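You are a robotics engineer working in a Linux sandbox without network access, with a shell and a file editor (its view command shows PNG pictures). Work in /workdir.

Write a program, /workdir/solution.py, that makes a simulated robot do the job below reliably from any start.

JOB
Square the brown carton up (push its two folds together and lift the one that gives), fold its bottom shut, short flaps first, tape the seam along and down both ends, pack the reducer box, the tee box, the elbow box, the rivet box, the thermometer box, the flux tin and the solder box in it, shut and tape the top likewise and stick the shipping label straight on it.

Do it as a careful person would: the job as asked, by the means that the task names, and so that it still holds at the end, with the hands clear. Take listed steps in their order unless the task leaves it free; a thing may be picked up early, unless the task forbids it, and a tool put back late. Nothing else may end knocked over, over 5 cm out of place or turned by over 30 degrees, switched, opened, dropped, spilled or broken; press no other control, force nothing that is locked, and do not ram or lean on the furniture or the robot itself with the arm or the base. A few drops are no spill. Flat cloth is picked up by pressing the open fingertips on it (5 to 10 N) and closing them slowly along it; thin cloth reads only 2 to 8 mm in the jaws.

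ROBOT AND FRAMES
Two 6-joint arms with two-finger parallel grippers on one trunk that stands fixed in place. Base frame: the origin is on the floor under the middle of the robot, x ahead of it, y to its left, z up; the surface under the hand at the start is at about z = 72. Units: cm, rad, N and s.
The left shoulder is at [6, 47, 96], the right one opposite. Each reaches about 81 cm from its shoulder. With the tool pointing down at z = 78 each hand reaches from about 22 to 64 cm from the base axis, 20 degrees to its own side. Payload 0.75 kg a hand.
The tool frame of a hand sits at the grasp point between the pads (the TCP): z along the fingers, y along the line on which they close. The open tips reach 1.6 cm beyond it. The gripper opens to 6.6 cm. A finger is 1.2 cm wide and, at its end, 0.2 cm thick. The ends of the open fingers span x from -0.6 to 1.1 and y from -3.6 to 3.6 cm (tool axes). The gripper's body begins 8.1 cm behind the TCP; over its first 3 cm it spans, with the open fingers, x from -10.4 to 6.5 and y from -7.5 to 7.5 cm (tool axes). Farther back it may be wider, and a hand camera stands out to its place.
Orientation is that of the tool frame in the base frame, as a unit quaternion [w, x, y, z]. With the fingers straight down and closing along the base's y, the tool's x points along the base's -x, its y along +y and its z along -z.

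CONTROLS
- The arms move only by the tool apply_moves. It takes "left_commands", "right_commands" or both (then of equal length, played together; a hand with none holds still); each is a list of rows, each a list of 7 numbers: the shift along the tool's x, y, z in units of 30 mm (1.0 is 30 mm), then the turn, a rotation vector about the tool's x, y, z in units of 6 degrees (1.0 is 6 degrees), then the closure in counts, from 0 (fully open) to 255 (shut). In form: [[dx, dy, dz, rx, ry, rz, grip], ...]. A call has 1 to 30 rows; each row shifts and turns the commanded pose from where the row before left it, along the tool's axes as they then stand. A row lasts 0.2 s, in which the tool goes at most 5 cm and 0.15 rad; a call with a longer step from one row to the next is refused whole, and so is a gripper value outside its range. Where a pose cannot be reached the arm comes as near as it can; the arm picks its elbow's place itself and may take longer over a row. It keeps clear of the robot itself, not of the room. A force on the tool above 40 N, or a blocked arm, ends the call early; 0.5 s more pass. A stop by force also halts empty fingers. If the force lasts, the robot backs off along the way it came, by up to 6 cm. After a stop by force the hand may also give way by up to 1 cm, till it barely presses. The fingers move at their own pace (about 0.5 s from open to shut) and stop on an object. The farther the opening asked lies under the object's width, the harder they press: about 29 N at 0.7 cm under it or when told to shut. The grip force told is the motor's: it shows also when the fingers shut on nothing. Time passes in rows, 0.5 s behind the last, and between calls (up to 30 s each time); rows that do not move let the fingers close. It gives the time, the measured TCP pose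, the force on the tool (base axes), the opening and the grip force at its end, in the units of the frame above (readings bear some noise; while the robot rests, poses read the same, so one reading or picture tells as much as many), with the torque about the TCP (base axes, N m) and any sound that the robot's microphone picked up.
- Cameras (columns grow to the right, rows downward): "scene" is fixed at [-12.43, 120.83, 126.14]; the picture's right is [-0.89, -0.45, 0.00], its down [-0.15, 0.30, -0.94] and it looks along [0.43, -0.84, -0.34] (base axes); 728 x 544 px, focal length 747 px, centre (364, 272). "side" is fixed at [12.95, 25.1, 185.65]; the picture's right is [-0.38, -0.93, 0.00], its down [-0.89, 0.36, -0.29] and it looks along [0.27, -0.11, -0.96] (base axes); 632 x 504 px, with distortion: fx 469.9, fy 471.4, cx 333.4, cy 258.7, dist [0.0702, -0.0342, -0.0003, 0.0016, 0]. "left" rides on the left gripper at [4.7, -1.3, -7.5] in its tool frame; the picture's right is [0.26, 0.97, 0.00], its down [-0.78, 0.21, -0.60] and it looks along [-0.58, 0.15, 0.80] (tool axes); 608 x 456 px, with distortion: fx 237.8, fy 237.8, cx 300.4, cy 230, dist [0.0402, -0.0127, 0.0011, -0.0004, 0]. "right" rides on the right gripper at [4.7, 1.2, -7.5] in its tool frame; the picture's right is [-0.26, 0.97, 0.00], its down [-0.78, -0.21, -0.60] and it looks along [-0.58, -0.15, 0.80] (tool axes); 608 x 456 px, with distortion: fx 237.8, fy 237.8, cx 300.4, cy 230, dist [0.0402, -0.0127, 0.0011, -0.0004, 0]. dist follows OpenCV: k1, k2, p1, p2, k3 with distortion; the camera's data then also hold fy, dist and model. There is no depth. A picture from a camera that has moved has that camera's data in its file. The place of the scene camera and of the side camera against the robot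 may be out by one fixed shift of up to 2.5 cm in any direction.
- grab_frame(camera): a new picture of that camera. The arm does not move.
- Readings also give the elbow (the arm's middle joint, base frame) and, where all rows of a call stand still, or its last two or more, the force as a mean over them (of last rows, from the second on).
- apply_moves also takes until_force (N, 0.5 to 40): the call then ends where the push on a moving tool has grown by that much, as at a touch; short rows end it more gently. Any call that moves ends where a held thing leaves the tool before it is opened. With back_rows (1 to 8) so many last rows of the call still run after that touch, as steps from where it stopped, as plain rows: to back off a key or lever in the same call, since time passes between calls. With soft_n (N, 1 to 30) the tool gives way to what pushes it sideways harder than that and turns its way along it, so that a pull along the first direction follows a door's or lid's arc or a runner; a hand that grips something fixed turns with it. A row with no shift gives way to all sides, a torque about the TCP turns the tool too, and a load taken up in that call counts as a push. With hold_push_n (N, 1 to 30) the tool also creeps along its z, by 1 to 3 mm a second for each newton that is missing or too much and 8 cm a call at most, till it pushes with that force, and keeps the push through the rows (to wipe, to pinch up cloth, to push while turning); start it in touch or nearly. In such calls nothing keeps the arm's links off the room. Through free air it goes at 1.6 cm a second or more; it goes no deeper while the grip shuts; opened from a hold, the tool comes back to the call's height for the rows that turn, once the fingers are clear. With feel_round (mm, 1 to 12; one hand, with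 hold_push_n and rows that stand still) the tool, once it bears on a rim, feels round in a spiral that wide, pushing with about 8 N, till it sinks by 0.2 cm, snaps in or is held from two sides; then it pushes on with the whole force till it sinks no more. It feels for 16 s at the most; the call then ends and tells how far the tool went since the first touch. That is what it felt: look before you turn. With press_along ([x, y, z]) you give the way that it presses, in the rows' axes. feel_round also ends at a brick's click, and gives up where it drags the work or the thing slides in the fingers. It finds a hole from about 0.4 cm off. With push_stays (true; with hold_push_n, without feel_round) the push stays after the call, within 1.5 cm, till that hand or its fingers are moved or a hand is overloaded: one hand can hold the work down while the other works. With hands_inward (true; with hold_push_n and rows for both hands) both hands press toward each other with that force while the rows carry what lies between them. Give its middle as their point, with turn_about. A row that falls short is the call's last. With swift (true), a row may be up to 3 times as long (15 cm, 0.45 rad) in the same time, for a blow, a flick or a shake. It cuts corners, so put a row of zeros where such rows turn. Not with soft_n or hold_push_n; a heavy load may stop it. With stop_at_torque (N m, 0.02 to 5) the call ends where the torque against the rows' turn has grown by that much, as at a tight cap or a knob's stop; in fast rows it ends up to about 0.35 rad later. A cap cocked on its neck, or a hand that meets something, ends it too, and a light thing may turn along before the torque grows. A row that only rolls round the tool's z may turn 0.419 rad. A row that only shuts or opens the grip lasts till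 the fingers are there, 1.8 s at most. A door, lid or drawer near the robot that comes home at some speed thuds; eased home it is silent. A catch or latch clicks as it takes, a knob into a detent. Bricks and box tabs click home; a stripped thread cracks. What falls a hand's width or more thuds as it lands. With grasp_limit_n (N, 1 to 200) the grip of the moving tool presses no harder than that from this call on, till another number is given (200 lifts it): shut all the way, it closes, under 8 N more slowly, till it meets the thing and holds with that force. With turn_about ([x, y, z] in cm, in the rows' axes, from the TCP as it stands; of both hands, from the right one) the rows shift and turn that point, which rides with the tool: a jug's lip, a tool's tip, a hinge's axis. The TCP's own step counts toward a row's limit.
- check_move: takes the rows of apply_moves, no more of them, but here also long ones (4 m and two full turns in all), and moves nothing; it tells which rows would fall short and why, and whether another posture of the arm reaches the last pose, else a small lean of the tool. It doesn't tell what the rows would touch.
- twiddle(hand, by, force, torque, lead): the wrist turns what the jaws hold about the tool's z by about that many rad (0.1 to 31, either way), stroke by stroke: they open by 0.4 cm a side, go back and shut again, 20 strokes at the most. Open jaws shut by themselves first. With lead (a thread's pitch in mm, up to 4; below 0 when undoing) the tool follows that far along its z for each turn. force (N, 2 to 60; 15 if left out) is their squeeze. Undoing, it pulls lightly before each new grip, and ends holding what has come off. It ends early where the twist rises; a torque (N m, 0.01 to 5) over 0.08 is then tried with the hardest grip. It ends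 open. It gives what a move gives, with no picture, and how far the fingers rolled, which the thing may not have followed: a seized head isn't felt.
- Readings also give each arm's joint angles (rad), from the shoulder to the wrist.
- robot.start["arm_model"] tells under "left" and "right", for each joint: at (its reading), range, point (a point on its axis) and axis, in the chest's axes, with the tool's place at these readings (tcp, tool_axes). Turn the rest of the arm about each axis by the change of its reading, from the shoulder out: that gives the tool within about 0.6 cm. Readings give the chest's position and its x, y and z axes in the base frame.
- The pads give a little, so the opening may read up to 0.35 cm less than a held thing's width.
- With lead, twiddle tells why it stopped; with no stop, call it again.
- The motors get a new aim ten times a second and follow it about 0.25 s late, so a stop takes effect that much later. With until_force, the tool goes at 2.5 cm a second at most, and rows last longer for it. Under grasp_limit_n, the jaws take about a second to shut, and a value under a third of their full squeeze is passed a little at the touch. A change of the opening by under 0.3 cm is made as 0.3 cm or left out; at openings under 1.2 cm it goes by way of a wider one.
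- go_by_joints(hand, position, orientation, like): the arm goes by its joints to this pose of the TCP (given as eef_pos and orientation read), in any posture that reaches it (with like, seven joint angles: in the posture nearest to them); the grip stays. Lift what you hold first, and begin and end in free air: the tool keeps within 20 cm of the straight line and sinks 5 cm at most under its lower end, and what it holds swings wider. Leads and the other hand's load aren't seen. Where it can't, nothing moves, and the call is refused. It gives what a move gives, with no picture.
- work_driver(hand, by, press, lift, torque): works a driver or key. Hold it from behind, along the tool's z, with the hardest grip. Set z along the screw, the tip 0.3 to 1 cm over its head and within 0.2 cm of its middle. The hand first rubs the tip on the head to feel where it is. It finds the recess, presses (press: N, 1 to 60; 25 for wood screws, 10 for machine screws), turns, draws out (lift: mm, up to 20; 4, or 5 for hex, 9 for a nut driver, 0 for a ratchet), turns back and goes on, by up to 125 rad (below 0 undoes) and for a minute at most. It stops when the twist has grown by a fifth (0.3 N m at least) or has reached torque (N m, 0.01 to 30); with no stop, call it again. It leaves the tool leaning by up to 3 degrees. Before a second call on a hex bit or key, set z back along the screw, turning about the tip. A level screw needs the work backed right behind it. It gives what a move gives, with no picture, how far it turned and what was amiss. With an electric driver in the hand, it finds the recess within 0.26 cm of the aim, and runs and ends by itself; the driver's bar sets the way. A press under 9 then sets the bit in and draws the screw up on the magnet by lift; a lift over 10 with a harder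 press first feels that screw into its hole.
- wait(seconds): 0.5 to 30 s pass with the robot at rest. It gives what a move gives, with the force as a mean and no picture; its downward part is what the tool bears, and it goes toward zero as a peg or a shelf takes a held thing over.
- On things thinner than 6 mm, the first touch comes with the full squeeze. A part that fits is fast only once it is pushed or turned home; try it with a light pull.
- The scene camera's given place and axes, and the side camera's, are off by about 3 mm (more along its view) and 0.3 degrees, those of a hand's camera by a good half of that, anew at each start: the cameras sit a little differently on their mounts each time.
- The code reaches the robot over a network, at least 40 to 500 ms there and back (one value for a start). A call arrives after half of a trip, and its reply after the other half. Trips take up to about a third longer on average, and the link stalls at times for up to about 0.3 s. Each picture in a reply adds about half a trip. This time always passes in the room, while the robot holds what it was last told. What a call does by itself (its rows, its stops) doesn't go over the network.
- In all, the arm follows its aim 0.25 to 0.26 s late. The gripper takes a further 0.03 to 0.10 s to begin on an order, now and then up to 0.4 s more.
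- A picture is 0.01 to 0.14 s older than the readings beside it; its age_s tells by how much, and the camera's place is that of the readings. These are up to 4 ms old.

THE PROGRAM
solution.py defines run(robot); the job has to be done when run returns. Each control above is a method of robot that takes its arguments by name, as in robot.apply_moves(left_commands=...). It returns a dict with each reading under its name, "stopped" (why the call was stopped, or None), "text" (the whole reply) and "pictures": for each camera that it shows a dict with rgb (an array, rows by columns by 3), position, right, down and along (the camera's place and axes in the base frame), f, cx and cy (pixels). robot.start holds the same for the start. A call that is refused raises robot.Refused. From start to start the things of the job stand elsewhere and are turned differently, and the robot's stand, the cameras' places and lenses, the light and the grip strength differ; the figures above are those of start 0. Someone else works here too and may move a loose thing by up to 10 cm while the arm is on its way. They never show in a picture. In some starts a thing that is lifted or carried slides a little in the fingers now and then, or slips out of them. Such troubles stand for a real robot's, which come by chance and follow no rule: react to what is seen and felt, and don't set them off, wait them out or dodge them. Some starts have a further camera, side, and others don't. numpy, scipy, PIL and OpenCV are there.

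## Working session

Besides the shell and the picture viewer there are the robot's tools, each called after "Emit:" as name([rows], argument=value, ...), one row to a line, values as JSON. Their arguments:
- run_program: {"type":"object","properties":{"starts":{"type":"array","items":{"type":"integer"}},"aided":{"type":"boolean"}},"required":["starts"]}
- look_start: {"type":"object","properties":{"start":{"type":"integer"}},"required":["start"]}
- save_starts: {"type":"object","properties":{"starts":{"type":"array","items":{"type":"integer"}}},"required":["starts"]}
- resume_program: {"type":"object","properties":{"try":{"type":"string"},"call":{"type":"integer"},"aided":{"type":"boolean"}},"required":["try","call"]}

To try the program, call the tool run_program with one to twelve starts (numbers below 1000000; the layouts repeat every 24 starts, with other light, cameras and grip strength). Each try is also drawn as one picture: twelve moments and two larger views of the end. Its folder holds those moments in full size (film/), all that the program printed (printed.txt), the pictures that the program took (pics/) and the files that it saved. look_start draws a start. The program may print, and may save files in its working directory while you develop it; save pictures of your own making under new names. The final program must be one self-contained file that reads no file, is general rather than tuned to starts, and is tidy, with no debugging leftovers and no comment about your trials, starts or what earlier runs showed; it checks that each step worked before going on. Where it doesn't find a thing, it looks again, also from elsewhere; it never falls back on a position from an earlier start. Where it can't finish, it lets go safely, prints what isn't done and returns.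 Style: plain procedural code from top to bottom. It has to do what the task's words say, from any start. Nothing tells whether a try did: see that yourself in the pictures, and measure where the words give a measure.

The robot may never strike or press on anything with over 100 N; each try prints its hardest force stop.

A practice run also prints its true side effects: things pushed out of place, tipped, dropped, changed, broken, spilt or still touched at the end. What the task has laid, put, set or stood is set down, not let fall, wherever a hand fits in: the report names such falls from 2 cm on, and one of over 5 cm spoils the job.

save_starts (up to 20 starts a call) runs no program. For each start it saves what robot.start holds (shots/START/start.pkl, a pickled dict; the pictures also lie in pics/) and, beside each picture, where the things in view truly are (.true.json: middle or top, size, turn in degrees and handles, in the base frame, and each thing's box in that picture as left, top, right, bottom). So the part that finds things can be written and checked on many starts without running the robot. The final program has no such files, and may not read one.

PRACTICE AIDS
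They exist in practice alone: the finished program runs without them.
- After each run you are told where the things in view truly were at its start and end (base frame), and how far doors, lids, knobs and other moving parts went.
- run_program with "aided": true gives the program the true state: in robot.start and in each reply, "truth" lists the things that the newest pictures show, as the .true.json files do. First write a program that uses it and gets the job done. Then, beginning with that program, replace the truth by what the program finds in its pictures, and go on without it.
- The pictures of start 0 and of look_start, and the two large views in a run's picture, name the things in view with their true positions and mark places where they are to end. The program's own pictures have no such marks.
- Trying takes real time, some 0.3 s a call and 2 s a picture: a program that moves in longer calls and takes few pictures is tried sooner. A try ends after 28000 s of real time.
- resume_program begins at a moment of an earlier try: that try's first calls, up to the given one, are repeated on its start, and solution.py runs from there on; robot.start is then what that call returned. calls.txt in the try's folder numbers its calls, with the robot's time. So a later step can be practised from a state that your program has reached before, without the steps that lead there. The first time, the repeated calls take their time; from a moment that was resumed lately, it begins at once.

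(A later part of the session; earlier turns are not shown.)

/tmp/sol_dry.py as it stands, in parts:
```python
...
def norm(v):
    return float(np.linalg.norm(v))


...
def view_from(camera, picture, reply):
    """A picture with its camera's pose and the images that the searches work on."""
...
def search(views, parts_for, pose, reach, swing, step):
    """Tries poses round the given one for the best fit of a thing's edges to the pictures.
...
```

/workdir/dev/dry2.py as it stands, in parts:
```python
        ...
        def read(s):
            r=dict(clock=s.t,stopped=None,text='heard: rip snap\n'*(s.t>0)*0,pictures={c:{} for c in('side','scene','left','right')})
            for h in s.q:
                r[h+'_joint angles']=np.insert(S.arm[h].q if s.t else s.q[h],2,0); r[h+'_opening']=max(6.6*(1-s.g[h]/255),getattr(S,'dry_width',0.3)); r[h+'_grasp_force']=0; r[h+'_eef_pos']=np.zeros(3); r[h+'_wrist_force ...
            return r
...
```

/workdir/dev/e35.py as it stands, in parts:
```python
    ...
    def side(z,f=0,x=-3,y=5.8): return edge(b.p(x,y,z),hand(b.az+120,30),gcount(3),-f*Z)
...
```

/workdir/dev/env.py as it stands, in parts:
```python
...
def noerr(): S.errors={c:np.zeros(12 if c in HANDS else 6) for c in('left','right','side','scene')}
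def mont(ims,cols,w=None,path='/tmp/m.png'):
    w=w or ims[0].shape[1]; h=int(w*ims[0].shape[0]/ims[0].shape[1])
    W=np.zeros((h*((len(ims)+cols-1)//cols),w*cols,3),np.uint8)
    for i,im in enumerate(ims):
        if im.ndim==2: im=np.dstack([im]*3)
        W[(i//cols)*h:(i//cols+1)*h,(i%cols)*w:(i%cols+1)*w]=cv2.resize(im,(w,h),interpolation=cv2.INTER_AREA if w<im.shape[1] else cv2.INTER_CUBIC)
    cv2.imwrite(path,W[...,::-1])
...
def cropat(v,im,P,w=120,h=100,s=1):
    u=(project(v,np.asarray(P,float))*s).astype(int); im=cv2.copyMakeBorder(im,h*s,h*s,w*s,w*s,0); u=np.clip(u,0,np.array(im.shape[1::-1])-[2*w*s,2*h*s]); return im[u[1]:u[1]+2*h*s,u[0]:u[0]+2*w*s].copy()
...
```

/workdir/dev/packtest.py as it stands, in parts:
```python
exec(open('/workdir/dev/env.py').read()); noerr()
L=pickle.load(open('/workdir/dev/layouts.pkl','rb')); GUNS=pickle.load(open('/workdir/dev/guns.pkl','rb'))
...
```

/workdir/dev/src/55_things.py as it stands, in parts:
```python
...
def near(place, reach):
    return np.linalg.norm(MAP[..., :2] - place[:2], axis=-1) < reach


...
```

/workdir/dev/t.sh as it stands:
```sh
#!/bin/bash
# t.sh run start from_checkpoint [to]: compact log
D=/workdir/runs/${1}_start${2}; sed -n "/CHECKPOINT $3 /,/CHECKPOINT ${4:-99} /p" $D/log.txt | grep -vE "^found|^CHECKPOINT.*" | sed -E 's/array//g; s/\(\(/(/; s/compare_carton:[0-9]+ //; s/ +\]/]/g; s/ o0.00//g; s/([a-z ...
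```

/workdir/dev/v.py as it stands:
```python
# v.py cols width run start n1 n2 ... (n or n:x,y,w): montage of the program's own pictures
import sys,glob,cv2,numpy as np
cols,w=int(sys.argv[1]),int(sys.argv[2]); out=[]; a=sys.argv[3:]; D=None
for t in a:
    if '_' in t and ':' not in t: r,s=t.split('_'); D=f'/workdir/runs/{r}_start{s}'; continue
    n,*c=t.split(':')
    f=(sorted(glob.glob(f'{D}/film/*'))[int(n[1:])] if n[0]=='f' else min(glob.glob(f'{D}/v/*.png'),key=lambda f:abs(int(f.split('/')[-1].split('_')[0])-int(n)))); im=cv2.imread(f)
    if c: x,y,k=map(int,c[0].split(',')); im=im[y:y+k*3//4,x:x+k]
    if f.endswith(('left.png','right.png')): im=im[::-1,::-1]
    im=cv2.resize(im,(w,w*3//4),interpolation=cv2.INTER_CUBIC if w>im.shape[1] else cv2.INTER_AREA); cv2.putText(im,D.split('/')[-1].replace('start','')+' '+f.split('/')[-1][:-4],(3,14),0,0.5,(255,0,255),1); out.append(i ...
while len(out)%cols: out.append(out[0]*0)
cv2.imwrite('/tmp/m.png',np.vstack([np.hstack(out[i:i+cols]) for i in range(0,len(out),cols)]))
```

View /tmp/m.png

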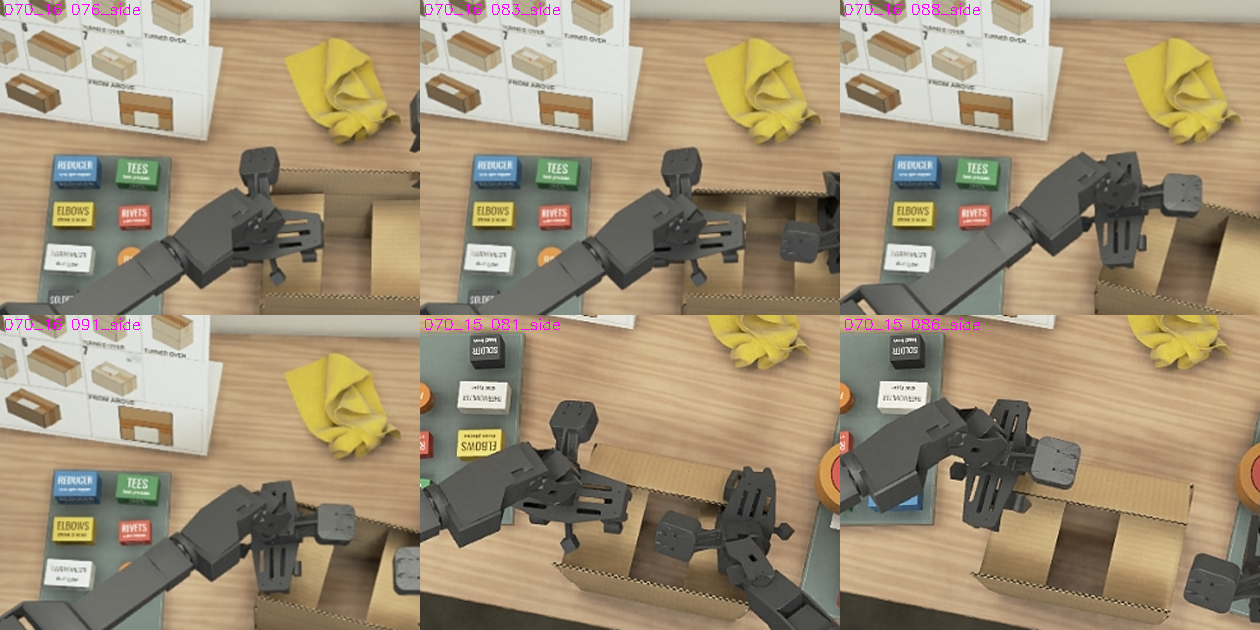

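```bash
cd /workdir; python3 dev/v.py 3 420 070_15 159:200,200,300 160 161 373:200,200,300 374 404:200,200,300; cat dev/src/40*.py
```

```text
# ---------------------------------------------------------------- pictures

def view_from(camera, picture, reply):
    """A picture with its camera's pose and the images that the searches work on."""
    view = SimpleNamespace(camera=camera, picture=picture, R=np.column_stack(
        [picture["right"], picture["down"], picture["along"]]), t=np.array(picture["position"], float))
    view.told = view.R, view.t
    if camera in HANDS:
        view.q = joints_in(reply, camera)
        p, R = tool_pose(camera, view.q)
        view.told = R.T @ view.R, R.T @ (view.t - p)
    view.R, view.t = camera_pose(view, S.errors[camera])
    red, green, blue = cv2.split(np.log(cv2.GaussianBlur(picture["rgb"].astype(np.float32), (0, 0), 1.0) + 4))
    view.light, view.warmth = (red + green + blue) / 3, red - blue
    view.green = green - 0.6 * red - 0.4 * blue
    dark = (picture["rgb"].max(2) < 55).astype(np.uint8)
    view.dark = cv2.dilate(dark, np.ones((5, 5), np.uint8)) > 0
    return view


def look(camera):
    return view_from(camera, S.robot.grab_frame(camera=camera)["pictures"][camera], S.reply)


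def camera_pose(view, error, play=0):
    """Where a camera truly is, given its turn and shift on its mount and, for a hand, the tool's error."""
    R, t = view.told[0] @ rotation(error[:3]), view.told[1] + error[3:6]
    if view.camera not in HANDS:
        return R, t
    p, tool = tool_pose(view.camera, view.q + joint_offsets(view.camera, error) + play)
    return tool @ R, p + tool @ t


def project(view, points, pose=None):
    """Pixels of points; those outside the lens's field land far outside the picture."""
    R, t = pose or (view.R, view.t)
    local = (points - t) @ R
    depth = np.maximum(local[..., 2], 1e-3)
    x, y = local[..., 0] / depth, local[..., 1] / depth
    c = view.picture
    k1, k2, p1, p2, k3 = c.get("dist", np.zeros(5))
    r2 = np.minimum(x * x + y * y, 3.0)
    gain = 1 + r2 * (k1 + r2 * (k2 + r2 * k3))
    u = x * gain + 2 * p1 * x * y + p2 * (r2 + 2 * x * x)
    v = y * gain + 2 * p2 * x * y + p1 * (r2 + 2 * y * y)
    pixels = np.stack([c["f"] * u + c["cx"], c.get("fy", c["f"]) * v + c["cy"]], -1)
    return np.where(local[..., 2:] > 1, np.clip(pixels, -5000, 5000), -5000)


def sample(image, pixels):
    """The image's values at the pixels; NaN outside it."""
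    rows = pixels.reshape(-1, pixels.shape[-2], 2).astype(np.float32)
    values = [cv2.remap(image, part, None, cv2.INTER_LINEAR, borderValue=(np.nan,) * 4)
              for part in np.array_split(rows, len(rows) // 30000 + 1)]
    return np.concatenate(values).reshape(pixels.shape[:-1] + image.shape[2:])


def across(view, points, tangents, pose=None):
    """Pixels of points on edges, and unit vectors across these edges in the picture."""
    pixels = project(view, points, pose)
    along = project(view, points + 0.1 * tangents, pose) - pixels
    normals = np.stack([-along[..., 1], along[..., 0]], -1)
    return pixels, normals / (np.linalg.norm(normals, axis=-1, keepdims=True) + 1e-9)


def line(a, b, spacing=1.0):
    """Rows along an edge, short of its ends: point, tangent, and the side on which card lies if that is known."""
    a, b = np.asarray(a, float), np.asarray(b, float)
    count = max(2, int(round(norm(b - a) / spacing)))
    return np.array([np.r_[a + (b - a) * (i + 0.5) / count, unit(b - a), 0] for i in range(count)])


def edges_at(edges, pose):
    return placed(edges[:, :3], pose), edges[:, 3:6] @ turn(Z, pose[2]).T


def slopes(image):
    return [cv2.Sobel(image.astype(np.float32), -1, *order, scale=1 / 8) for order in ((1, 0), (0, 1))]


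def edge_image(view, blur):
    """Per pixel: the doubled direction across its edge, as long as that edge is clear, and the way into card."""
    doubled, strength = 0, 0
    for image in (view.light, 0.6 * view.warmth, 1.5 * view.green):
        dx, dy = slopes(image - cv2.GaussianBlur(image, (0, 0), 3))
        doubled, strength = doubled + np.dstack([dx * dx - dy * dy, 2 * dx * dy]), strength + dx * dx + dy * dy
    strongest = cv2.dilate(strength, np.ones((5, 5), np.uint8))
    edges = doubled / (strongest[..., None] + 0.02 ** 2) * np.hypot(1, 1.3 * blur)
    _, warmth, green = S.wood[view.camera]
    card = np.clip((view.green - green) / 0.04, 0, 1) * np.clip((view.warmth - warmth + 0.25) / 0.15, 0, 1)
    inward = np.dstack(slopes(card)) * 2.5 * np.hypot(1.5, blur)
    return cv2.GaussianBlur(np.dstack([edges, inward]).astype(np.float32), (0, 0), blur)


def block_faces(low, high):
    """The top and the sides of a block, each as a corner and two sides."""
    low, high = vec(*low), vec(*high)
    dx, dy, dz = np.diag(high - low)
    return [(high, -dx, -dy), (high, -dx, -dz), (high, -dy, -dz), (low, dx, dz), (low, dy, dz)]


def rims(faces, spacing=1.0):
    sides = [(a, a + step) for o, u, v in faces for a, step in ((o, u), (o, v), (o + u, v), (o + v, u))]
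    return np.unique(np.vstack([line(a, b, spacing) for a, b in sides]).round(2), axis=0)


def ring(middle, radius, spacing=0.7):
    corners = [vec(*middle) + radius * heading(a) for a in np.linspace(0, 360, int(np.pi * radius / spacing) + 1)]
    return np.vstack([line(a, b, spacing) for a, b in zip(corners, corners[1:])])


def hidden(points, faces, eye, margin):
    """Whether the eye's ray to each point meets a face at least the margin before it."""
    rays = points - eye
    met = np.zeros(len(points), bool)
    for o, u, v in faces:
        to_face = np.linalg.inv(np.column_stack([u, v, unit(np.cross(u, v))]))
        start, step = to_face @ (eye - o), rays @ to_face.T
        share = -start[2] / (step[:, 2] + 1e-9)
        inside = (np.abs(start[:2] + share[:, None] * step[:, :2] - 0.5) < 0.51).all(1)
        met |= inside & (share > 0) & ((1 - share) * np.linalg.norm(rays, axis=1) > margin)
    return met


def in_sight(edges, faces, eye):
    return edges[~hidden(edges[:, :3], faces, eye, 0.7)]


def card_edges(edges, faces, eye):
    """The edges in sight of a thing of card, with the side on which it lies for those that outline it."""
    edges = in_sight(edges, faces, eye)
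    side = np.cross(edges[:, :3] - eye, edges[:, 3:6])
    side *= 0.6 / (np.linalg.norm(side, axis=1, keepdims=True) + 1e-9)
    edges[:, 6] = np.subtract(*[1.0 * hidden(edges[:, :3] + way * side, faces, eye, -99) for way in (1, -1)])
    return edges


def search(views, parts_for, pose, reach, swing, step):
    """Tries poses round the given one for the best fit of a thing's edges to the pictures.

    parts_for(eye) lists the thing's parts as seen from there, each as a list of the shapes it may take.
    Returns the pose, the number of each part's shape, and the share of the edges that was seen.
    """
    shifts = grid(span(reach, step), span(reach, step), [0])
    sights = []
    for view in views:
        parts = parts_for((view.t - vec(pose[0], pose[1], 0)) @ turn(Z, pose[2]))
        shapes = [shape for part in parts for shape in part]
        edges = np.vstack(shapes)
        points, tangents = edges_at(edges, pose)
        rays = (points - view.t) / np.linalg.norm(points - view.t, axis=1, keepdims=True)
        broadside = np.linalg.norm(np.cross(rays, tangents), axis=1, keepdims=True)
        owner = broadside * np.repeat(np.eye(len(shapes)), [len(shape) for shape in shapes], 0)
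        blur = 0.5 + 0.4 * step * view.picture["f"] / norm(view.t - vec(pose[0], pose[1], TABLE))
        sights.append((view, edges, owner, edge_image(view, blur)))
    cuts = np.cumsum([len(part) for part in parts])[:-1]
    best = (-np.inf,)
    for yaw in pose[2] + span(swing, 4 * step):
        score, count = 0, 0
        for view, edges, owner, image in sights:
            points, tangents = edges_at(edges, (pose[0], pose[1], yaw))
            nx, ny = across(view, points, tangents)[1].T
            seen = sample(image, project(view, points + shifts[:, None]))
            edge = np.maximum(seen[..., 0] * (nx * nx - ny * ny) + seen[..., 1] * 2 * nx * ny, 0)
            outline = np.clip((seen[..., 2] * nx + seen[..., 3] * ny) * edges[:, 6], -0.2, 1)
            score = score + np.nan_to_num(edge + outline - 0.15) @ owner
            count = count + np.isfinite(edge[len(edge) // 2]) @ owner
        scores = np.split(score, cuts, 1)
        total = sum(part.max(1) for part in scores)
        i = total.argmax()
        if total[i] > best[0]:
            chosen = [int(part[i].argmax()) for part in scores]
            share = 0.15 + total[i] / max(1, sum(part[k] for part, k in zip(np.split(count, cuts), chosen)))
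            best = (total[i], vec(pose[0] + shifts[i, 0], pose[1] + shifts[i, 1], yaw), chosen, float(share))
    return best[1:]


def locate(views, edges_for, pose, reach=1.5, swing=6):
    """The pose of a rigid thing near the given one, and the share of its edges that was seen."""
    pose = search(views, lambda eye: [[edges_for(eye)]], pose, reach, swing, 0.3)[0]
    pose, _, share = search(views, lambda eye: [[edges_for(eye)]], pose, 0.4, min(swing, 2), 0.1)
    return pose, share


def silhouette(view, points):
    """1 where the picture shows the convex body with these corners."""
    mask = np.zeros(view.light.shape, np.uint8)
    cv2.fillConvexPoly(mask, cv2.convexHull(np.int32(16 * project(view, points))), 255, cv2.LINE_AA, 4)
    return mask / np.float32(255)
```

View /tmp/m.png

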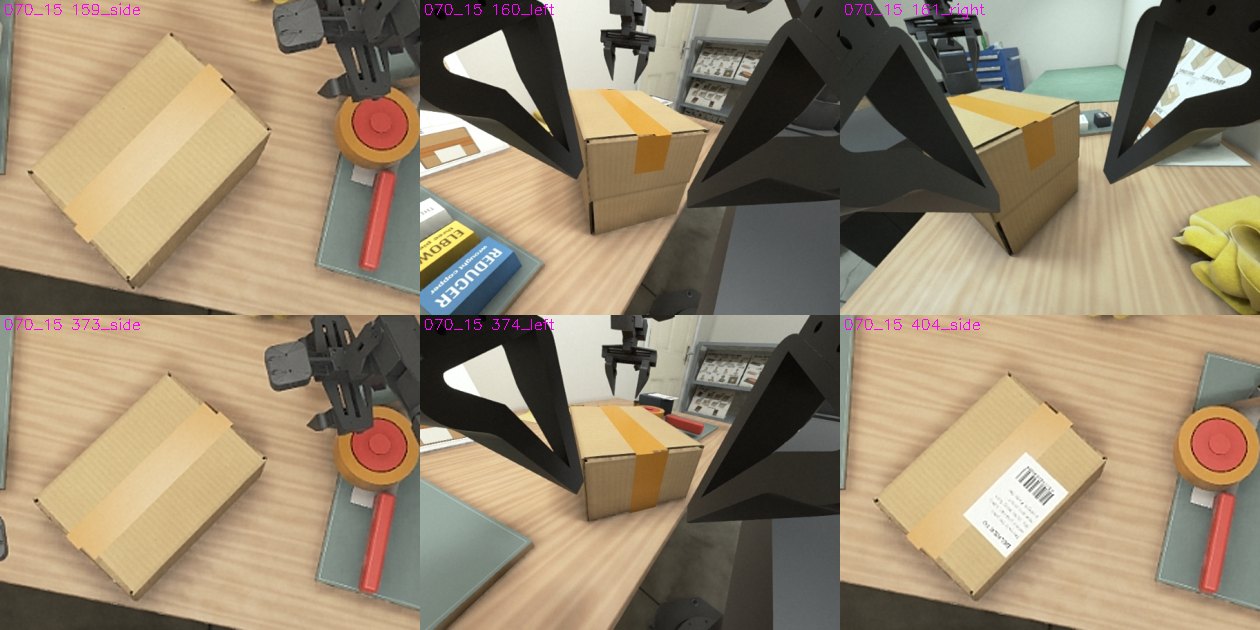

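```bash
cd /workdir; cat dev/src/55*.py; sed -n 1,75p dev/src/50*.py; cat dev/env.py
```

```text
# ---------------------------------------------------------------- finding the things

# The carton is 24 x 17 inside. Its pose is that of its middle, with the azimuth of its seam toward the left end.
HALF_LENGTH, HALF_WIDTH, HALF_HEIGHT, FLAP, CARD = 12.0, 8.5, 5.05, 8.5, 0.35
Stance = namedtuple("Stance", "tilt skirt height")  # turn about the seam, length below the walls, the middle's z
LYING = Stance(-90, FLAP, TABLE + HALF_WIDTH + CARD)
BOTTOM_UP = Stance(0, FLAP, TABLE + FLAP + HALF_HEIGHT)
HALF_TURNED = Stance(-90, CARD, TABLE + HALF_WIDTH + CARD)
UPRIGHT = Stance(0, CARD, TABLE + CARD + HALF_HEIGHT)
FLAP_SIDES = ((X, HALF_LENGTH, HALF_WIDTH, CARD), (-X, HALF_LENGTH, HALF_WIDTH, CARD),
              (-Y, HALF_WIDTH, HALF_LENGTH, 0), (Y, HALF_WIDTH, HALF_LENGTH, 0))  # left, right, back, front


def carton_faces(stance, angles):
    """The four walls, then the four upper flaps folded in by these angles."""
    walls, flaps = [], []
    for (out, far, half, lower), angle in zip(FLAP_SIDES, angles):
        along = np.cross(Z, out)
        walls.append((out * (far + CARD) - along * (half + 0.2) + (HALF_HEIGHT - lower) * Z,
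                      2 * (half + 0.2) * along, (lower - 2 * HALF_HEIGHT - stance.skirt) * Z))
        hinge = out * far + (HALF_HEIGHT - lower) * Z + 0.25 * (out * cos(angle) + Z * sin(angle))
        flaps.append((hinge - along * (half - 0.1), 2 * (half - 0.1) * along, FLAP * (Z * cos(angle) - out * sin(angle))))
    tilt = turn(X, stance.tilt)
    return [(tilt @ o + stance.height * Z, tilt @ u, tilt @ v) for o, u, v in walls + flaps]


def carton_parts(stance, angles, choices, eye):
    """The edges in sight of the walls, and of each flap at each of the angles that it may have."""
    faces = carton_faces(stance, angles)
    walls = [edge for o, u, v in faces[:4] for edge in (line(o, o + v), line(o + v, o + u + v))]
    parts = [[card_edges(np.vstack(walls), faces, eye)]]
    for i, choice in enumerate(choices):
        parts.append([])
        for angle in choice:
            o, u, v = carton_faces(stance, [angle] * 4)[4 + i]
            edges = [line(o, o + v), line(o + u, o + u + v), line(o + v, o + u + v)]
            hinge = [line(faces[i][0], faces[i][0] + faces[i][1])]
            broad = abs(unit(np.cross(u, v)) @ unit(o + u / 2 - eye)) > 0.15
            covered = i < 2 and min(angles[2:]) > 80
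            edges = hinge if covered else edges + hinge * int(angle > 22 and broad)
            parts[-1].append(card_edges(np.vstack(edges), faces[:4 + i] + faces[5 + i:] + [(o, u, v)], eye))
    return parts


def fit_carton(views, stance, pose, flaps, reach=3.0):
    """The carton's pose, its flaps' angles and the share of its edges seen.

    Each flap is given by its angle, or by the least and the greatest that it may have.
    """
    choices = [np.arange(f[0], f[1] + 1, 4.0) if np.ndim(f) else [f] for f in flaps]
    angles = [np.mean(f) for f in flaps]
    for reach, swing, step in ((reach, 3 + 2 * reach, 0.4 + reach / 30), (1, 3, 0.25), (0.3, 1.2, 0.1)):
        pose, chosen, share = search(views, lambda eye: carton_parts(stance, angles, choices, eye), pose, reach, swing, step)
        angles = [choice[k] for choice, k in zip(choices, chosen[1:])]
        if step < 0.5:
            choices = [a + span(4, 2) if len(choice) > 1 else choice for a, choice in zip(angles, choices)]
    return pose, angles, share


# Colours as light, warmth and green, measured from those of the table.
COLOURS = [("blue", -0.15, -0.9, 0.09), ("green", -0.15, -0.42, 0.26), ("yellow", -0.08, 0.45, 0.25),
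           ("red", -0.05, 0.15, -0.2), ("red", -0.45, 0.55, -0.45), ("white", 0.28, -0.4, 0.03),
           ("orange", -0.15, 0.55, 0.02), ("black", -0.5, -0.42, 0.02), ("black", -1.1, -0.45, 0.02),
           ("board", -0.25, -0.44, 0.08), ("board", -0.5, -0.42, 0.1), ("brown", 0, 0, 0.02), ("brown", -0.45, 0.1, 0.02)]
ITEMS = {"reducer box": ("blue", 7.2, 4.6, 4.0), "tee box": ("green", 7.0, 4.4, 3.2),
         "elbow box": ("yellow", 6.6, 4.2, 2.8), "rivet box": ("red", 5.2, 3.6, 2.6),
         "thermometer box": ("white", 7.4, 4.4, 3.0), "flux tin": ("orange", 4.4, 4.4, 2.8),
         "solder box": ("black", 4.8, 4.4, 3.6)}


def coloured(view, colour):
    """1 where the picture has this colour."""
    image = np.dstack([view.light, view.warmth, view.green]) - S.wood[view.camera].astype(np.float32)
    gaps = [(((image - np.float32(known[1:])) * np.float32([1, 1, 3])) ** 2).sum(2) for known in COLOURS]
    return np.float32([known[0] == colour for known in COLOURS])[np.argmin(gaps, 0)]


def near(place, reach):
    return np.linalg.norm(MAP[..., :2] - place[:2], axis=-1) < reach


def item_edges(name, eye):
    _, length, width, height = ITEMS[name]
    if name == "flux tin":
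        return ring((0, 0, BOARD + height), width / 2, 0.3)
    faces = block_faces((-length / 2, -width / 2, BOARD), (length / 2, width / 2, BOARD + height))
    return in_sight(rims(faces, 0.4), faces, eye)


def find_item(name, views, place, reach):
    """The pose of an item within reach of a place, or None."""
    colour, length, width, height = ITEMS[name]
    likeness = from_above(views, lambda view: coloured(view, colour), BOARD + height - 0.4)
    pose, score = find_rectangle(likeness, (length, width), range(0, 180, 6), near(place, reach), 1.2)
    if score < 0.25:
        return None
    swing = 50 if length - width < 1 else 12
    pose, share = locate(views, lambda eye: item_edges(name, eye), pose, 1.2, swing * (name != "flux tin"))
    note("   found", name, pose, round(score, 2), round(share, 2))  #D
    return pose if share > 0.3 else None


# The gun's own axes run along its handle to the roller, toward its roll, and along the roller.
ROLLER, ROLL, HANDLE = vec(14.2, -5.1, 0), vec(3.8, 0.9, 0), vec(-9.15, -1.8, 0)
GUN_LIES = BOARD + 2.9


def gun_edges(eye):
    handle = [line(vec(-15, side, GUN_LIES + 1.5), vec(-4, side, GUN_LIES + 1.5), 0.5) for side in (-2.9, -0.7)]
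    return np.vstack([ring(ROLL + (GUN_LIES + 2.6) * Z, radius, 0.5) for radius in (5.35, 3.3)] + handle)


def find_gun(views, place, reach):
    """The pose of the tape gun lying on its side within reach of a place, or None."""
    red = from_above(views, lambda view: coloured(view, "red"), GUN_LIES + 1)
    pose, score = find_rectangle(red, (12, 2.6), range(-60, 75, 4), near(place[:2] + HANDLE[:2], reach), 1.2)
    if score < 0.4:
        return None
    pose[:2] = placed(-HANDLE, pose)[:2]
    pose, share = locate(views, gun_edges, pose, 2.1, 8)
    note("   found gun", pose, round(score, 2), round(share, 2))  #D
    return pose if share > 0.3 else None


LABEL_SIZE, LABEL_LIES = vec(11.4, 7.6), BOARD + 7.5


def find_label(views, place, reach, height):
    """The pose of the label at this height within reach of a place, or None."""
    white = from_above(views, lambda view: coloured(view, "white"), height)
    pose, score = find_rectangle(white, LABEL_SIZE, place[2] + span(48, 4), near(place, reach), 1.0)
    if score < 0.3:
        return None
    edges = rims(block_faces((*-LABEL_SIZE / 2, height - 1), (*LABEL_SIZE / 2, height))[:1], 0.5)
    pose, share = locate(views, lambda eye: edges, pose, 1.2, 6)
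    note("   found label", pose, round(score, 2), round(share, 2))  #D
    return pose if share > 0.3 else None


# ---------------------------------------------------------------- surveying the table

BOARD = TABLE + 1.2
FLAT_THINGS = {"carton": (41, 27.1), "order board": (21, 32), "tape board": (27, 34)}
CAMERA_ERROR = np.repeat([0.005, 1.2], 3)  # turn and shift of a camera on its mount
HAND_ERROR = np.r_[np.repeat([0.003, 0.15], 3), 0.0025, 0.0025, 0.0015, [0.04] * 3]  # ... and of the tool
MAP = grid(np.arange(5, 90, 0.5), np.arange(-75, 85, 0.5), [0]).reshape(170, 320, 3)


def from_above(views, image_of, height):
    """A map of the plane at this height, made from an image of each view; NaN where none sees it."""
    maps = np.array([sample(image_of(view), project(view, MAP + height * Z)) for view in views])
    seen = np.isfinite(maps).sum(0)
    return np.where(seen > 0, np.nansum(maps, 0) / np.maximum(seen, 1), np.nan).astype(np.float32)


def find_rectangle(likeness, size, yaws, allowed=True, rim=1.5):
    """Pose and score of the rectangle that is most alike within and least alike just outside."""
    cells = span(np.hypot(*size) / 2 + rim, 0.5)
    offsets = grid(cells, cells, [0]).reshape(len(cells), len(cells), 3)
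    best = (None, -np.inf)
    for yaw in yaws:
        gap = (np.abs(offsets @ turn(Z, yaw))[..., :2] - vec(*size) / 2).max(-1)
        inside, outside = (gap < 0) & (gap > -2 * rim), (gap >= 0) & (gap < rim)
        kernel = (inside / inside.sum() - outside / outside.sum()).astype(np.float32)
        score = np.where(allowed, cv2.filter2D(np.nan_to_num(likeness), -1, kernel), -np.inf)
        cell = np.unravel_index(score.argmax(), score.shape)
        if score[cell] > best[1]:
            best = (vec(*MAP[cell][:2], yaw), float(score[cell]))
    return best


def greenness(view):
    """An image in which card and boards stand out from the wooden table, whatever the light."""
    return np.where(view.dark, np.nan, view.green).astype(np.float32)


def find_flat_things(views):
    """Rough poses of the flat carton, of the board left of it and of the board right of it."""
    green = from_above(views, greenness, BOARD)
    warmth = from_above(views, lambda view: view.warmth, BOARD)
    middle = gap_to_block(MAP[..., :2], (30, -50), (70, 50)) < 0
    wood = np.nanpercentile(green[middle], 20)
    warm = np.nanpercentile(warmth[middle], 75)
    card = np.clip((green - wood) / 0.06, 0, 1) * (warmth > 0.55 * warm)
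    board = np.clip((green - wood) / 0.08, 0, 1) * (warmth < 0.4 * warm) + 0.5 * (warmth < 0.4 * warm)
    things = {}
    for name, likeness, yaws, left, right in (("carton", card, range(-150, -30, 3), 25, -25),
                                              ("order board", board / 1.5, range(0, 180, 3), 65, 20),
                                              ("tape board", board / 1.5, range(-130, -50, 3), -15, -60)):
        allowed = gap_to_block(MAP[..., :2], (25, right), (65, left)) < 0
        things[name], score = find_rectangle(likeness, FLAT_THINGS[name], yaws, allowed)
        note("   found", name, things[name], round(score, 2))  #D
        check(score > 0.2, f"the {name} is not to be seen")
    return things


def flat_outline(name, pose, eye):
    """Edges, running anticlockwise, at which a flat thing meets the table as seen from the eye."""
    long, wide = vec(*FLAT_THINGS[name]) / 2
    if name == "carton":
        sides = [((long, -4.5), (long, 4.5), [(0, 0.6), (0, 1.3)]), ((-long, 4.5), (-long, -4.5), [(0, 0), (0, 0.7)])]
        for a, b, rims in ((-19.5, -12, [(0, 0), (0, 0.35), (-0.35, 0.85)]), (-12, -4, [(0, 0), (0, 0.35), (-0.35, 1.15)]),
                           (-3, 3, [(0, 0), (0, 1.35)]), (4, 19.5, [(-0.35, 0.3), (0, 1), (0, 1.35)])):
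            sides += [((a, -wide), (b, -wide), rims), ((b, wide), (a, wide), rims)]
    else:
        corners = [(long, wide), (-long, wide), (-long, -wide), (long, -wide)]
        sides = [(a, b, [(0, 0), (0, BOARD - TABLE)]) for a, b in zip(corners, corners[1:] + corners[:1])]
    eye = (eye - vec(pose[0], pose[1], TABLE)) @ turn(Z, pose[2])
    edges = []
    for a, b, rims in sides:
        a, b = vec(*a, 0), vec(*b, 0)
        outward = unit(np.cross(b - a, Z))
        out, up = max(rims, key=lambda rim: (rim[0] - (eye - a) @ outward) / (eye[2] - rim[1]))
# offline environment: all source parts + helpers
import glob,pickle,time,sys
for _f in sorted(glob.glob('/workdir/dev/src/*.py')): exec(compile(open(_f).read(),_f,'exec'))
np.set_printoptions(precision=2,suppress=True,linewidth=170)
def note(*a): print(*a)
def noerr(): S.errors={c:np.zeros(12 if c in HANDS else 6) for c in('left','right','side','scene')}
def mont(ims,cols,w=None,path='/tmp/m.png'):
    w=w or ims[0].shape[1]; h=int(w*ims[0].shape[0]/ims[0].shape[1])
    W=np.zeros((h*((len(ims)+cols-1)//cols),w*cols,3),np.uint8)
    for i,im in enumerate(ims):
        if im.ndim==2: im=np.dstack([im]*3)
        W[(i//cols)*h:(i//cols+1)*h,(i%cols)*w:(i%cols+1)*w]=cv2.resize(im,(w,h),interpolation=cv2.INTER_AREA if w<im.shape[1] else cv2.INTER_CUBIC)
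    cv2.imwrite(path,W[...,::-1])
def dots(view,P,col=(255,0,255),im=None,s=1):
    if im is None: im=cv2.resize(view.picture['rgb'],None,fx=s,fy=s,interpolation=cv2.INTER_CUBIC)
    for u in (project(view,np.asarray(P))+0.5)*s-0.5: cv2.circle(im,tuple(np.int32(u*16)),14,col,-1,cv2.LINE_AA,4)
    return im
def survey_views(s):
    L=pickle.load(open(f'/workdir/runs/064_start{s}/survey.pkl','rb')); T={}; V=[]
    r0=pickle.load(open(f'/workdir/shots/{s}/start.pkl','rb'))
    for c,p,r in L:
        T.update({t['name']:t for t in r['truth']}); rep={}
        if c in HANDS:
            Rc,tc=view_from(c,r0['pictures'][c],r0).told; R=np.column_stack([p['right'],p['down'],p['along']])@Rc.T
            rep={c+'_joint angles':np.insert(postures(c,p['position']-R@tc,R)[0],2,0)}
        V.append(view_from(c,p,rep))
    return V,T
import json
def loadpic(f):
    c=json.load(open(f[:-3]+'json')); c['rgb']=cv2.imread(f)[...,::-1].copy(); return c
def cropat(v,im,P,w=120,h=100,s=1):
    u=(project(v,np.asarray(P,float))*s).astype(int); im=cv2.copyMakeBorder(im,h*s,h*s,w*s,w*s,0); u=np.clip(u,0,np.array(im.shape[1::-1])-[2*w*s,2*h*s]); return im[u[1]:u[1]+2*h*s,u[0]:u[0]+2*w*s].copy()
def carton_dots(v,stance,pose,angles,s=2):
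    F=carton_faces(stance,angles); eye=(v.t-vec(*pose[:2],0))@turn(Z,pose[2]); return dots(v,edges_at(in_sight(rims(F),F,eye),pose)[0],s=s)
```

```bash
cd /workdir/dev; ls ../shots | wc -l; ls ../shots | sort -n | tr '\n' ' '; sed -n 75,189p src/50*.py | grep -n -A48 "^def calibrate"; cat > /tmp/a.py <<'E'
exec(open('/workdir/dev/env.py').read())
noerr(); ims=[]
for s in sorted(map(int,__import__('os').listdir('/workdir/shots')))[:40]:
    r=pickle.load(open(f'/workdir/shots/{s}/start.pkl','rb')); v=view_from('side',r['pictures']['side'],r)
    T={t['name']:t for t in json.load(open(glob.glob(f'/workdir/shots/{s}/pics/*side.true.json')[0]))}
    if 'solder box' in T:
        im=cv2.resize(cropat(v,v.picture['rgb'],T['solder box']['centre'],36,36),(144,144),interpolation=cv2.INTER_CUBIC); cv2.putText(im,str(s),(2,12),0,0.4,(255,0,255)); ims.append(im)
mont(ims,8)
E
python3 /tmp/a.py
```

```text
60
0 1 2 3 4 5 6 7 8 9 10 11 12 13 14 15 16 17 18 19 20 21 22 23 24 25 26 27 28 29 30 31 32 33 34 35 36 37 38 39 1001 2002 3003 4004 5005 6006 7007 8008 9009 10010 111111 123456 222222 333333 444444 555555 666666 777777 888888 999998 98:def calibrate(overview, hand_views):
99-    """Finds the flat things, and from them how far the cameras and joints are off their readings."""
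100-    things = np.array(list(find_flat_things(overview).values()))
101-    for window in (8, 5):
102-        things, _ = fit_table(overview, things, [match_outlines(view, things, window) for view in overview], (3, 1))
103-    for view in hand_views:
104-        aim_view(view, things)
105-    views = overview + hand_views
106-    misfits = [match_outlines(view, things, 4) for view in overview] + [fit_view(view, things) for view in hand_views]
107-    things, misfit = fit_table(views, things, misfits, (30, 10, 4, 2))
108-    for window in (6, 4):
109-        things, misfit = fit_table(views, things, [match_outlines(view, things, window) for view in views], (1.5, 0.8))
110-    note("   calibrated", round(misfit, 2), things.ravel(), *[np.degrees(joint_offsets(h, S.errors[h])) for h in HANDS], S.errors[overview[0].camera][3:])  #D
111-    check(misfit < 1, "the pictures do not agree with each other")
112-    S.wood = {camera: colour_of_wood([view for view in views if view.camera == camera], things)
113-              for camera in {view.camera for view in views}}
114-    return dict(zip(FLAT_THINGS, things))
115-Traceback (most recent call last):
  File "/tmp/a.py", line 5, in <module>
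    T={t['name']:t for t in json.load(open(glob.glob(f'/workdir/shots/{s}/pics/*side.true.json')[0]))}
       ~^^^^^^^^
TypeError: string indices must be integers, not 'str'
```

View /tmp/m.png

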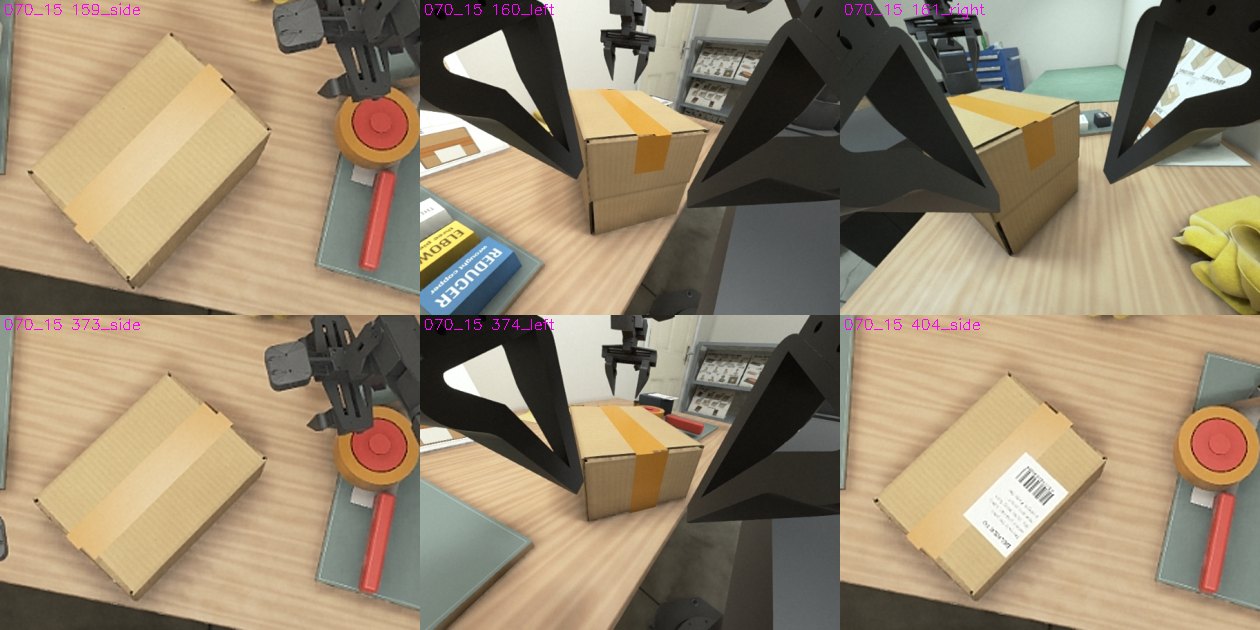

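```bash
cd /workdir/dev; head -c 300 ../shots/0/pics/*side.true.json; sed -i "s/T={t\['name'\]:t for t in json.load(open(glob.glob(f'\/workdir\/shots\/{s}\/pics\/\*side.true.json')\[0\]))}/J=json.load(open(glob.glob(f'\/workdir\/shots\/{s}\/pics\/*side.true.json')[0])); T={t['name']:t for t in [v_ for v_ in J.values() if isinstance(v_,list)][0]}/" /tmp/a.py; python3 /tmp/a.py
```

```text
{"time_s": 0.0, "things": [{"name": "brown carton", "centre": [42.2, 2.8, 72.2], "size": [24.0, 10.1, 0.4], "yaw": -92.0, "tilt": 0, "foot_top_z": [72.0, 72.3]}, {"name": "reducer box", "centre": [33.6, 48.3, 75.2], "size": [7.2, 4.6, 4.0], "yaw": 2.0, "tilt": 0, "foot_top_z": [73.2, 77.2], "box": [
```

View /tmp/m.png

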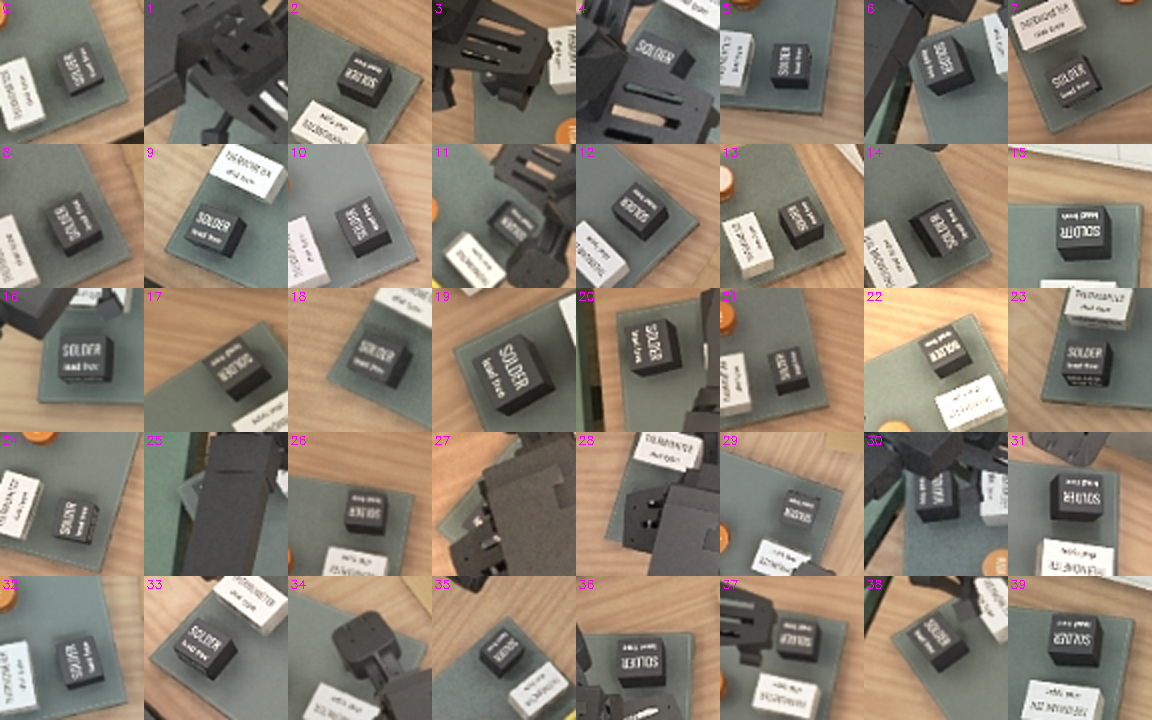

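```bash
cd /workdir; cat > dev/near.py <<'E'
# near.py run_start [d] [F]: calls with a large error, force, sound or stop
import re,sys,numpy as np
D=float(sys.argv[2]) if len(sys.argv)>2 else 1.2; FM=float(sys.argv[3]) if len(sys.argv)>3 else 26
r,s=sys.argv[1].split('_')
for l in open(f'/workdir/runs/{r}_start{s}/log.txt'):
    d=[np.linalg.norm(list(map(float,m.split()))) for m in re.findall(r' d\[([^\]]*)\]',l)]; F=[np.linalg.norm(list(map(float,m.split()))) for m in re.findall(r' F\[([^\]]*)\]',l)]
    hop=re.match(r'\[\d+ \d+\]',l) and max(F+[0])<9 and max(d+[0])<2
    if (max(d+[0])>D and not hop) or max(F+[0])>FM or re.search('STOP|SHORT|TROUBLE|thud|LIMIT|SINGULAR|STRETCH|BODY|ROUTE|MARGIN|CLEAR',l): print(re.sub(r' o0.00|array','',l.strip())[:190])
E
python3 dev/near.py 070_15; P="roller|heard|GRIP|sight" W=150 dev/t.sh 070 15 27 28 | sed -E 's/^\[([0-9]+) [0-9]+\].*heard/\1 heard/'; cat dev/src/20*.py | grep -E "^def |^[A-Z]"
```

```text
[40 83] pin:1282 l p[40 12.8 91.4] d[0.2 -0.1 1 ] a1 F[-1 -2 28] o4.00
[118 251] run_tape:1727 l p[32.2 6.3 92.7] d[-0.3 -0.2 0.1] a1 F[-2 1 26] o6.54
[120 253] start_tape:1686 r p[58.5 -9.5 111 ] d[0.2 0.2 -1.2] a1 F[9 4 -6] o2.18
[124 259] start_tape:1691 r p[56.3 -8.1 105.6] d[-0.3 0.6 -1.2] a2 F[12 1 -8] o2.18 heard: rip
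[125 260] start_tape:1694 r p[56.3 -8.1 107.5] d[-0.3 0.9 -1.3] a3 F[6 -3 -10] o2.21
[126 262] start_tape:1695 r p[56 -8.1 109.1] d[-0.4 1 -1.2] a3 F[5 -1 -10] o2.21 heard: rip
[127 265] start_tape:1696 r p[53 -6.5 111.9] d[-0.3 0.8 -1.1] a3 F[9 5 -4] o2.17
[129 267] start_tape:1701 r p[51.3 -5.8 112.6] d[0.1 0.2 -1.2] a1 F[8 5 -5] o2.17
[144 302] press_tape_on:1680 r p[16.2 18.2 101.2] d[0.9 -0.1 -1 ] a1 F[-4 10 -6] o2.27 heard: rip
[145 304] finish_tape:1718 r p[17.2 17.3 101.4] d[0.8 -0 -1.3] a2 F[-3 12 -8] o2.28 heard: rip
[146 306] finish_tape:1718 r p[19.1 16.1 103.2] d[0.9 -0.1 -1.4] a2 F[-3 11 -8] o2.28
[147 308] finish_tape:1718 r p[20.8 14.8 104.8] d[0.6 -0.1 -1.4] a3 F[-2 12 -8] o2.29 heard: snap
[150 316] run_tape:1741 r p[36.9 4.4 115.3] d[0.2 0.2 -1.3] a2 F[6 8 -5] o2.18
CLEAR put_gun_back:1649 right label feeder 0.2
CLEAR carry_round:1358 left fixed 0.0
CLEAR carry_round:1359 left fixed 0.0
CLEAR pack:1861 left order board 0.1
CLEAR pack:1861 left solder box 0.1
CLEAR pack:1866 left fixed -3.9
[335 698] start_tape:1691 r p[56 -7.9 97.3] d[-0.5 0.6 -1.1] a1 F[10 -1 -8] o2.20 heard: rip
[336 700] start_tape:1694 r p[55.8 -7.9 99.2] d[-0.5 0.8 -1.3] a2 F[6 -2 -9] o2.22 heard: rip
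[337 702] start_tape:1695 r p[56 -7.7 101 ] d[-0.4 0.9 -1.2] a2 F[5 -1 -9] o2.22 heard: rip
[338 704] start_tape:1696 r p[52.9 -6.1 103.7] d[-0.4 0.6 -1.2] a3 F[8 4 -8] o2.17
[340 707] start_tape:1701 r p[51.4 -5.3 104.5] d[0.1 -0 -1.2] a2 F[7 4 -8] o2.17
[356 744] press_tape_on:1680 r p[16.4 17.6 93.8] d[1.6 -0.4 -1.6] a2 F[-3 10 -10] o2.32
[358 747] press_tape_on:1680 r p[17 17.3 93.8] d[2.3 -0.5 -1.6] a2 F[-4 11 -10] o2.40 heard: rip
[359 748] finish_tape:1718 r p[18 16.8 93.3] d[2 -0.5 -1.4] a3 F[-1 10 -8] o2.41
[360 750] finish_tape:1718 r p[19.6 15.6 95.2] d[1.7 -0.5 -1.4] a3 F[-2 10 -9] o2.41
[361 752] finish_tape:1718 r p[21.4 14.3 96.6] d[1.6 -0.4 -1.5] a3 F[-0 10 -11] o2.41 heard: snap
CLEAR put_gun_back:1648 right label feeder -0.7
CLEAR put_gun_back:1649 right label feeder -0.8
roller (-15.5, 2.5, 100) [-15.4 0.2 2.2] lead [-0.1 -0.1 0.2]
[332] GRIP true centre [5.5 -1.8 -0.1] pivot -2 seen centre [5.5 -1.6 0] x [0.7 1.9 -0.3 0.5]
TRUE roller [-14.7 -0.7 2.9] model [-14.9 -0.1 2.8]
sight seam 0.3 roller 0.1 model [-14.9 -0.1 2.8] match 6 31
roller (-15.5, -3, 100) [-15.5 -0.1 -2.9] lead [-0.1 -0.1 0.2]
335 heard: rip
roller (-13.5, -3, 100, 7) [-12.4 -0.1 -3.8] lead [-0.1 0 0.8]
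336 heard: rip
roller (-13.5, -1.5, 100, 7) [-12.1 0.1 -1.8] lead [-0.1 -0 1]
337 heard: rip
roller (-13.5, 0, 100, 7) [-12.2 -0.2 0] lead [-0.1 0.1 1]
roller (-12.6, 1.9, 92, 2) [-10.9 0.2 2] lead [-0.1 -0 1]
[339] GRIP true centre [5.7 -2 0] pivot -3 seen centre [5.7 -1.8 0.2] x [-1.2 0.3 -0.2 0.5]
TRUE roller [-11.3 -0.8 1.7] model [-11.4 -0.5 1.6]
roller (-11.8, 2.3, 87) [-11.5 0.4 2.1] lead [-0.3 -0.3 1.1]
sight seam 0.3 roller 0.5 model [-11.5 0.4 2.1] match 22 47
roller (-11.8, 2.3, 87) [-11.8 0 2.5] lead [-0.3 -0.4 0.9]
343 heard: rip
roller (-11.3, 1.35, 85, 1, -13) [-11.4 0 1.2] lead [-0.3 -0.4 0.9]
344 heard: rip
roller (-7, 1.35, 85, 2, -13) [-6.6 0 1.3] lead [-0.6 -0.4 0.9]
345 heard: rip
roller (-3, 1.35, 85, 2, -13) [-3.1 0.1 1.2] lead [-0.5 -0.5 0.9]
347 heard: rip
roller (3, 1.35, 85, 2, -13) [3.6 0.2 1.3] lead [-0.9 -0.6 0.9]
348 heard: rip
roller (9.5, 1.35, 85, 2, -13) [9.7 -0.2 1.3] lead [-1.1 -0.5 0.9]
351 heard: rip
roller (11.3, 1.35, 65, 2, -12) [11.4 0.2 1.2] lead [-1.1 -0.6 0.9]
roller (13.8, -0.8, 34, 0, -2) [14.4 -0.3 -1.3] lead [0 -0.4 0.9]
354 heard: rip
roller (13.5, -1.5, 30, -6, -1) [13.1 -0.5 -1.6] lead [0 -0 1]
roller (13.5, -2, 30, -8) [12.5 -0.2 -1.7] lead [0 0.2 1]
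roller (13.5, -0.8, 30, -8) [12 0.2 -1.5] lead [0 0 1]
roller (13.5, -2, 30, -10) [11.6 -0.3 -1.2] lead [0 0.3 1]
358 heard: rip
roller (13.5, -0.8, 30, -10) [11.3 0.3 -1.3] lead [0 0.1 1]
roller (13.5, -3, 36, -6) [11 0 -2.9] lead [0 0 1]
roller (13.5, -3, 44, -6) [11 -0 -2.8] lead [0 0.1 1]
361 heard: snap
roller (13.5, -3, 52, -6) [11 0 -2.9] lead [0 0 1]
roller (16, 5, 85) [15.9 0.4 4.8] lead [0 -0.3 1]
SHOULDER = {"left": vec(6, 47, 96), "right": vec(6, -47, 96)}
MIRROR = {"left": -1, "right": 1}
UPPER_ARM, FOREARM, HAND_LENGTH = np.hypot(30, 5.955), 30.0, 19.97
ELBOW_BEND = np.arctan2(5.955, 30)
LOWEST = vec(-3.054, -1.815, 0.035, -3.054, -1.8326, -3.054)
HIGHEST = vec(3.054, 1.2217, 3.1067, 3.054, 2.199, 3.054)
GIVE = np.radians(vec(0.78, 0.2, 0.17, 2, 0.33, 2.5))  # how far the joints yield per N m
OPEN = 6.6
def about_z(angle):
def about_y(angle):
def joints_in(reply, hand):
def tool_pose(hand, q):
def wrist_of(hand, p, R):
def postures(hand, p, R):
def posture_near(hand, p, R, near):
def jacobian(hand, q):
DOWNWARD = np.diag([-1.0, 1, -1])
TO_JOINTS = {hand: np.linalg.inv(jacobian(hand, postures(hand, SHOULDER[hand] + vec(32, 0, -16), DOWNWARD)[0]))
def joint_offsets(hand, error):
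```

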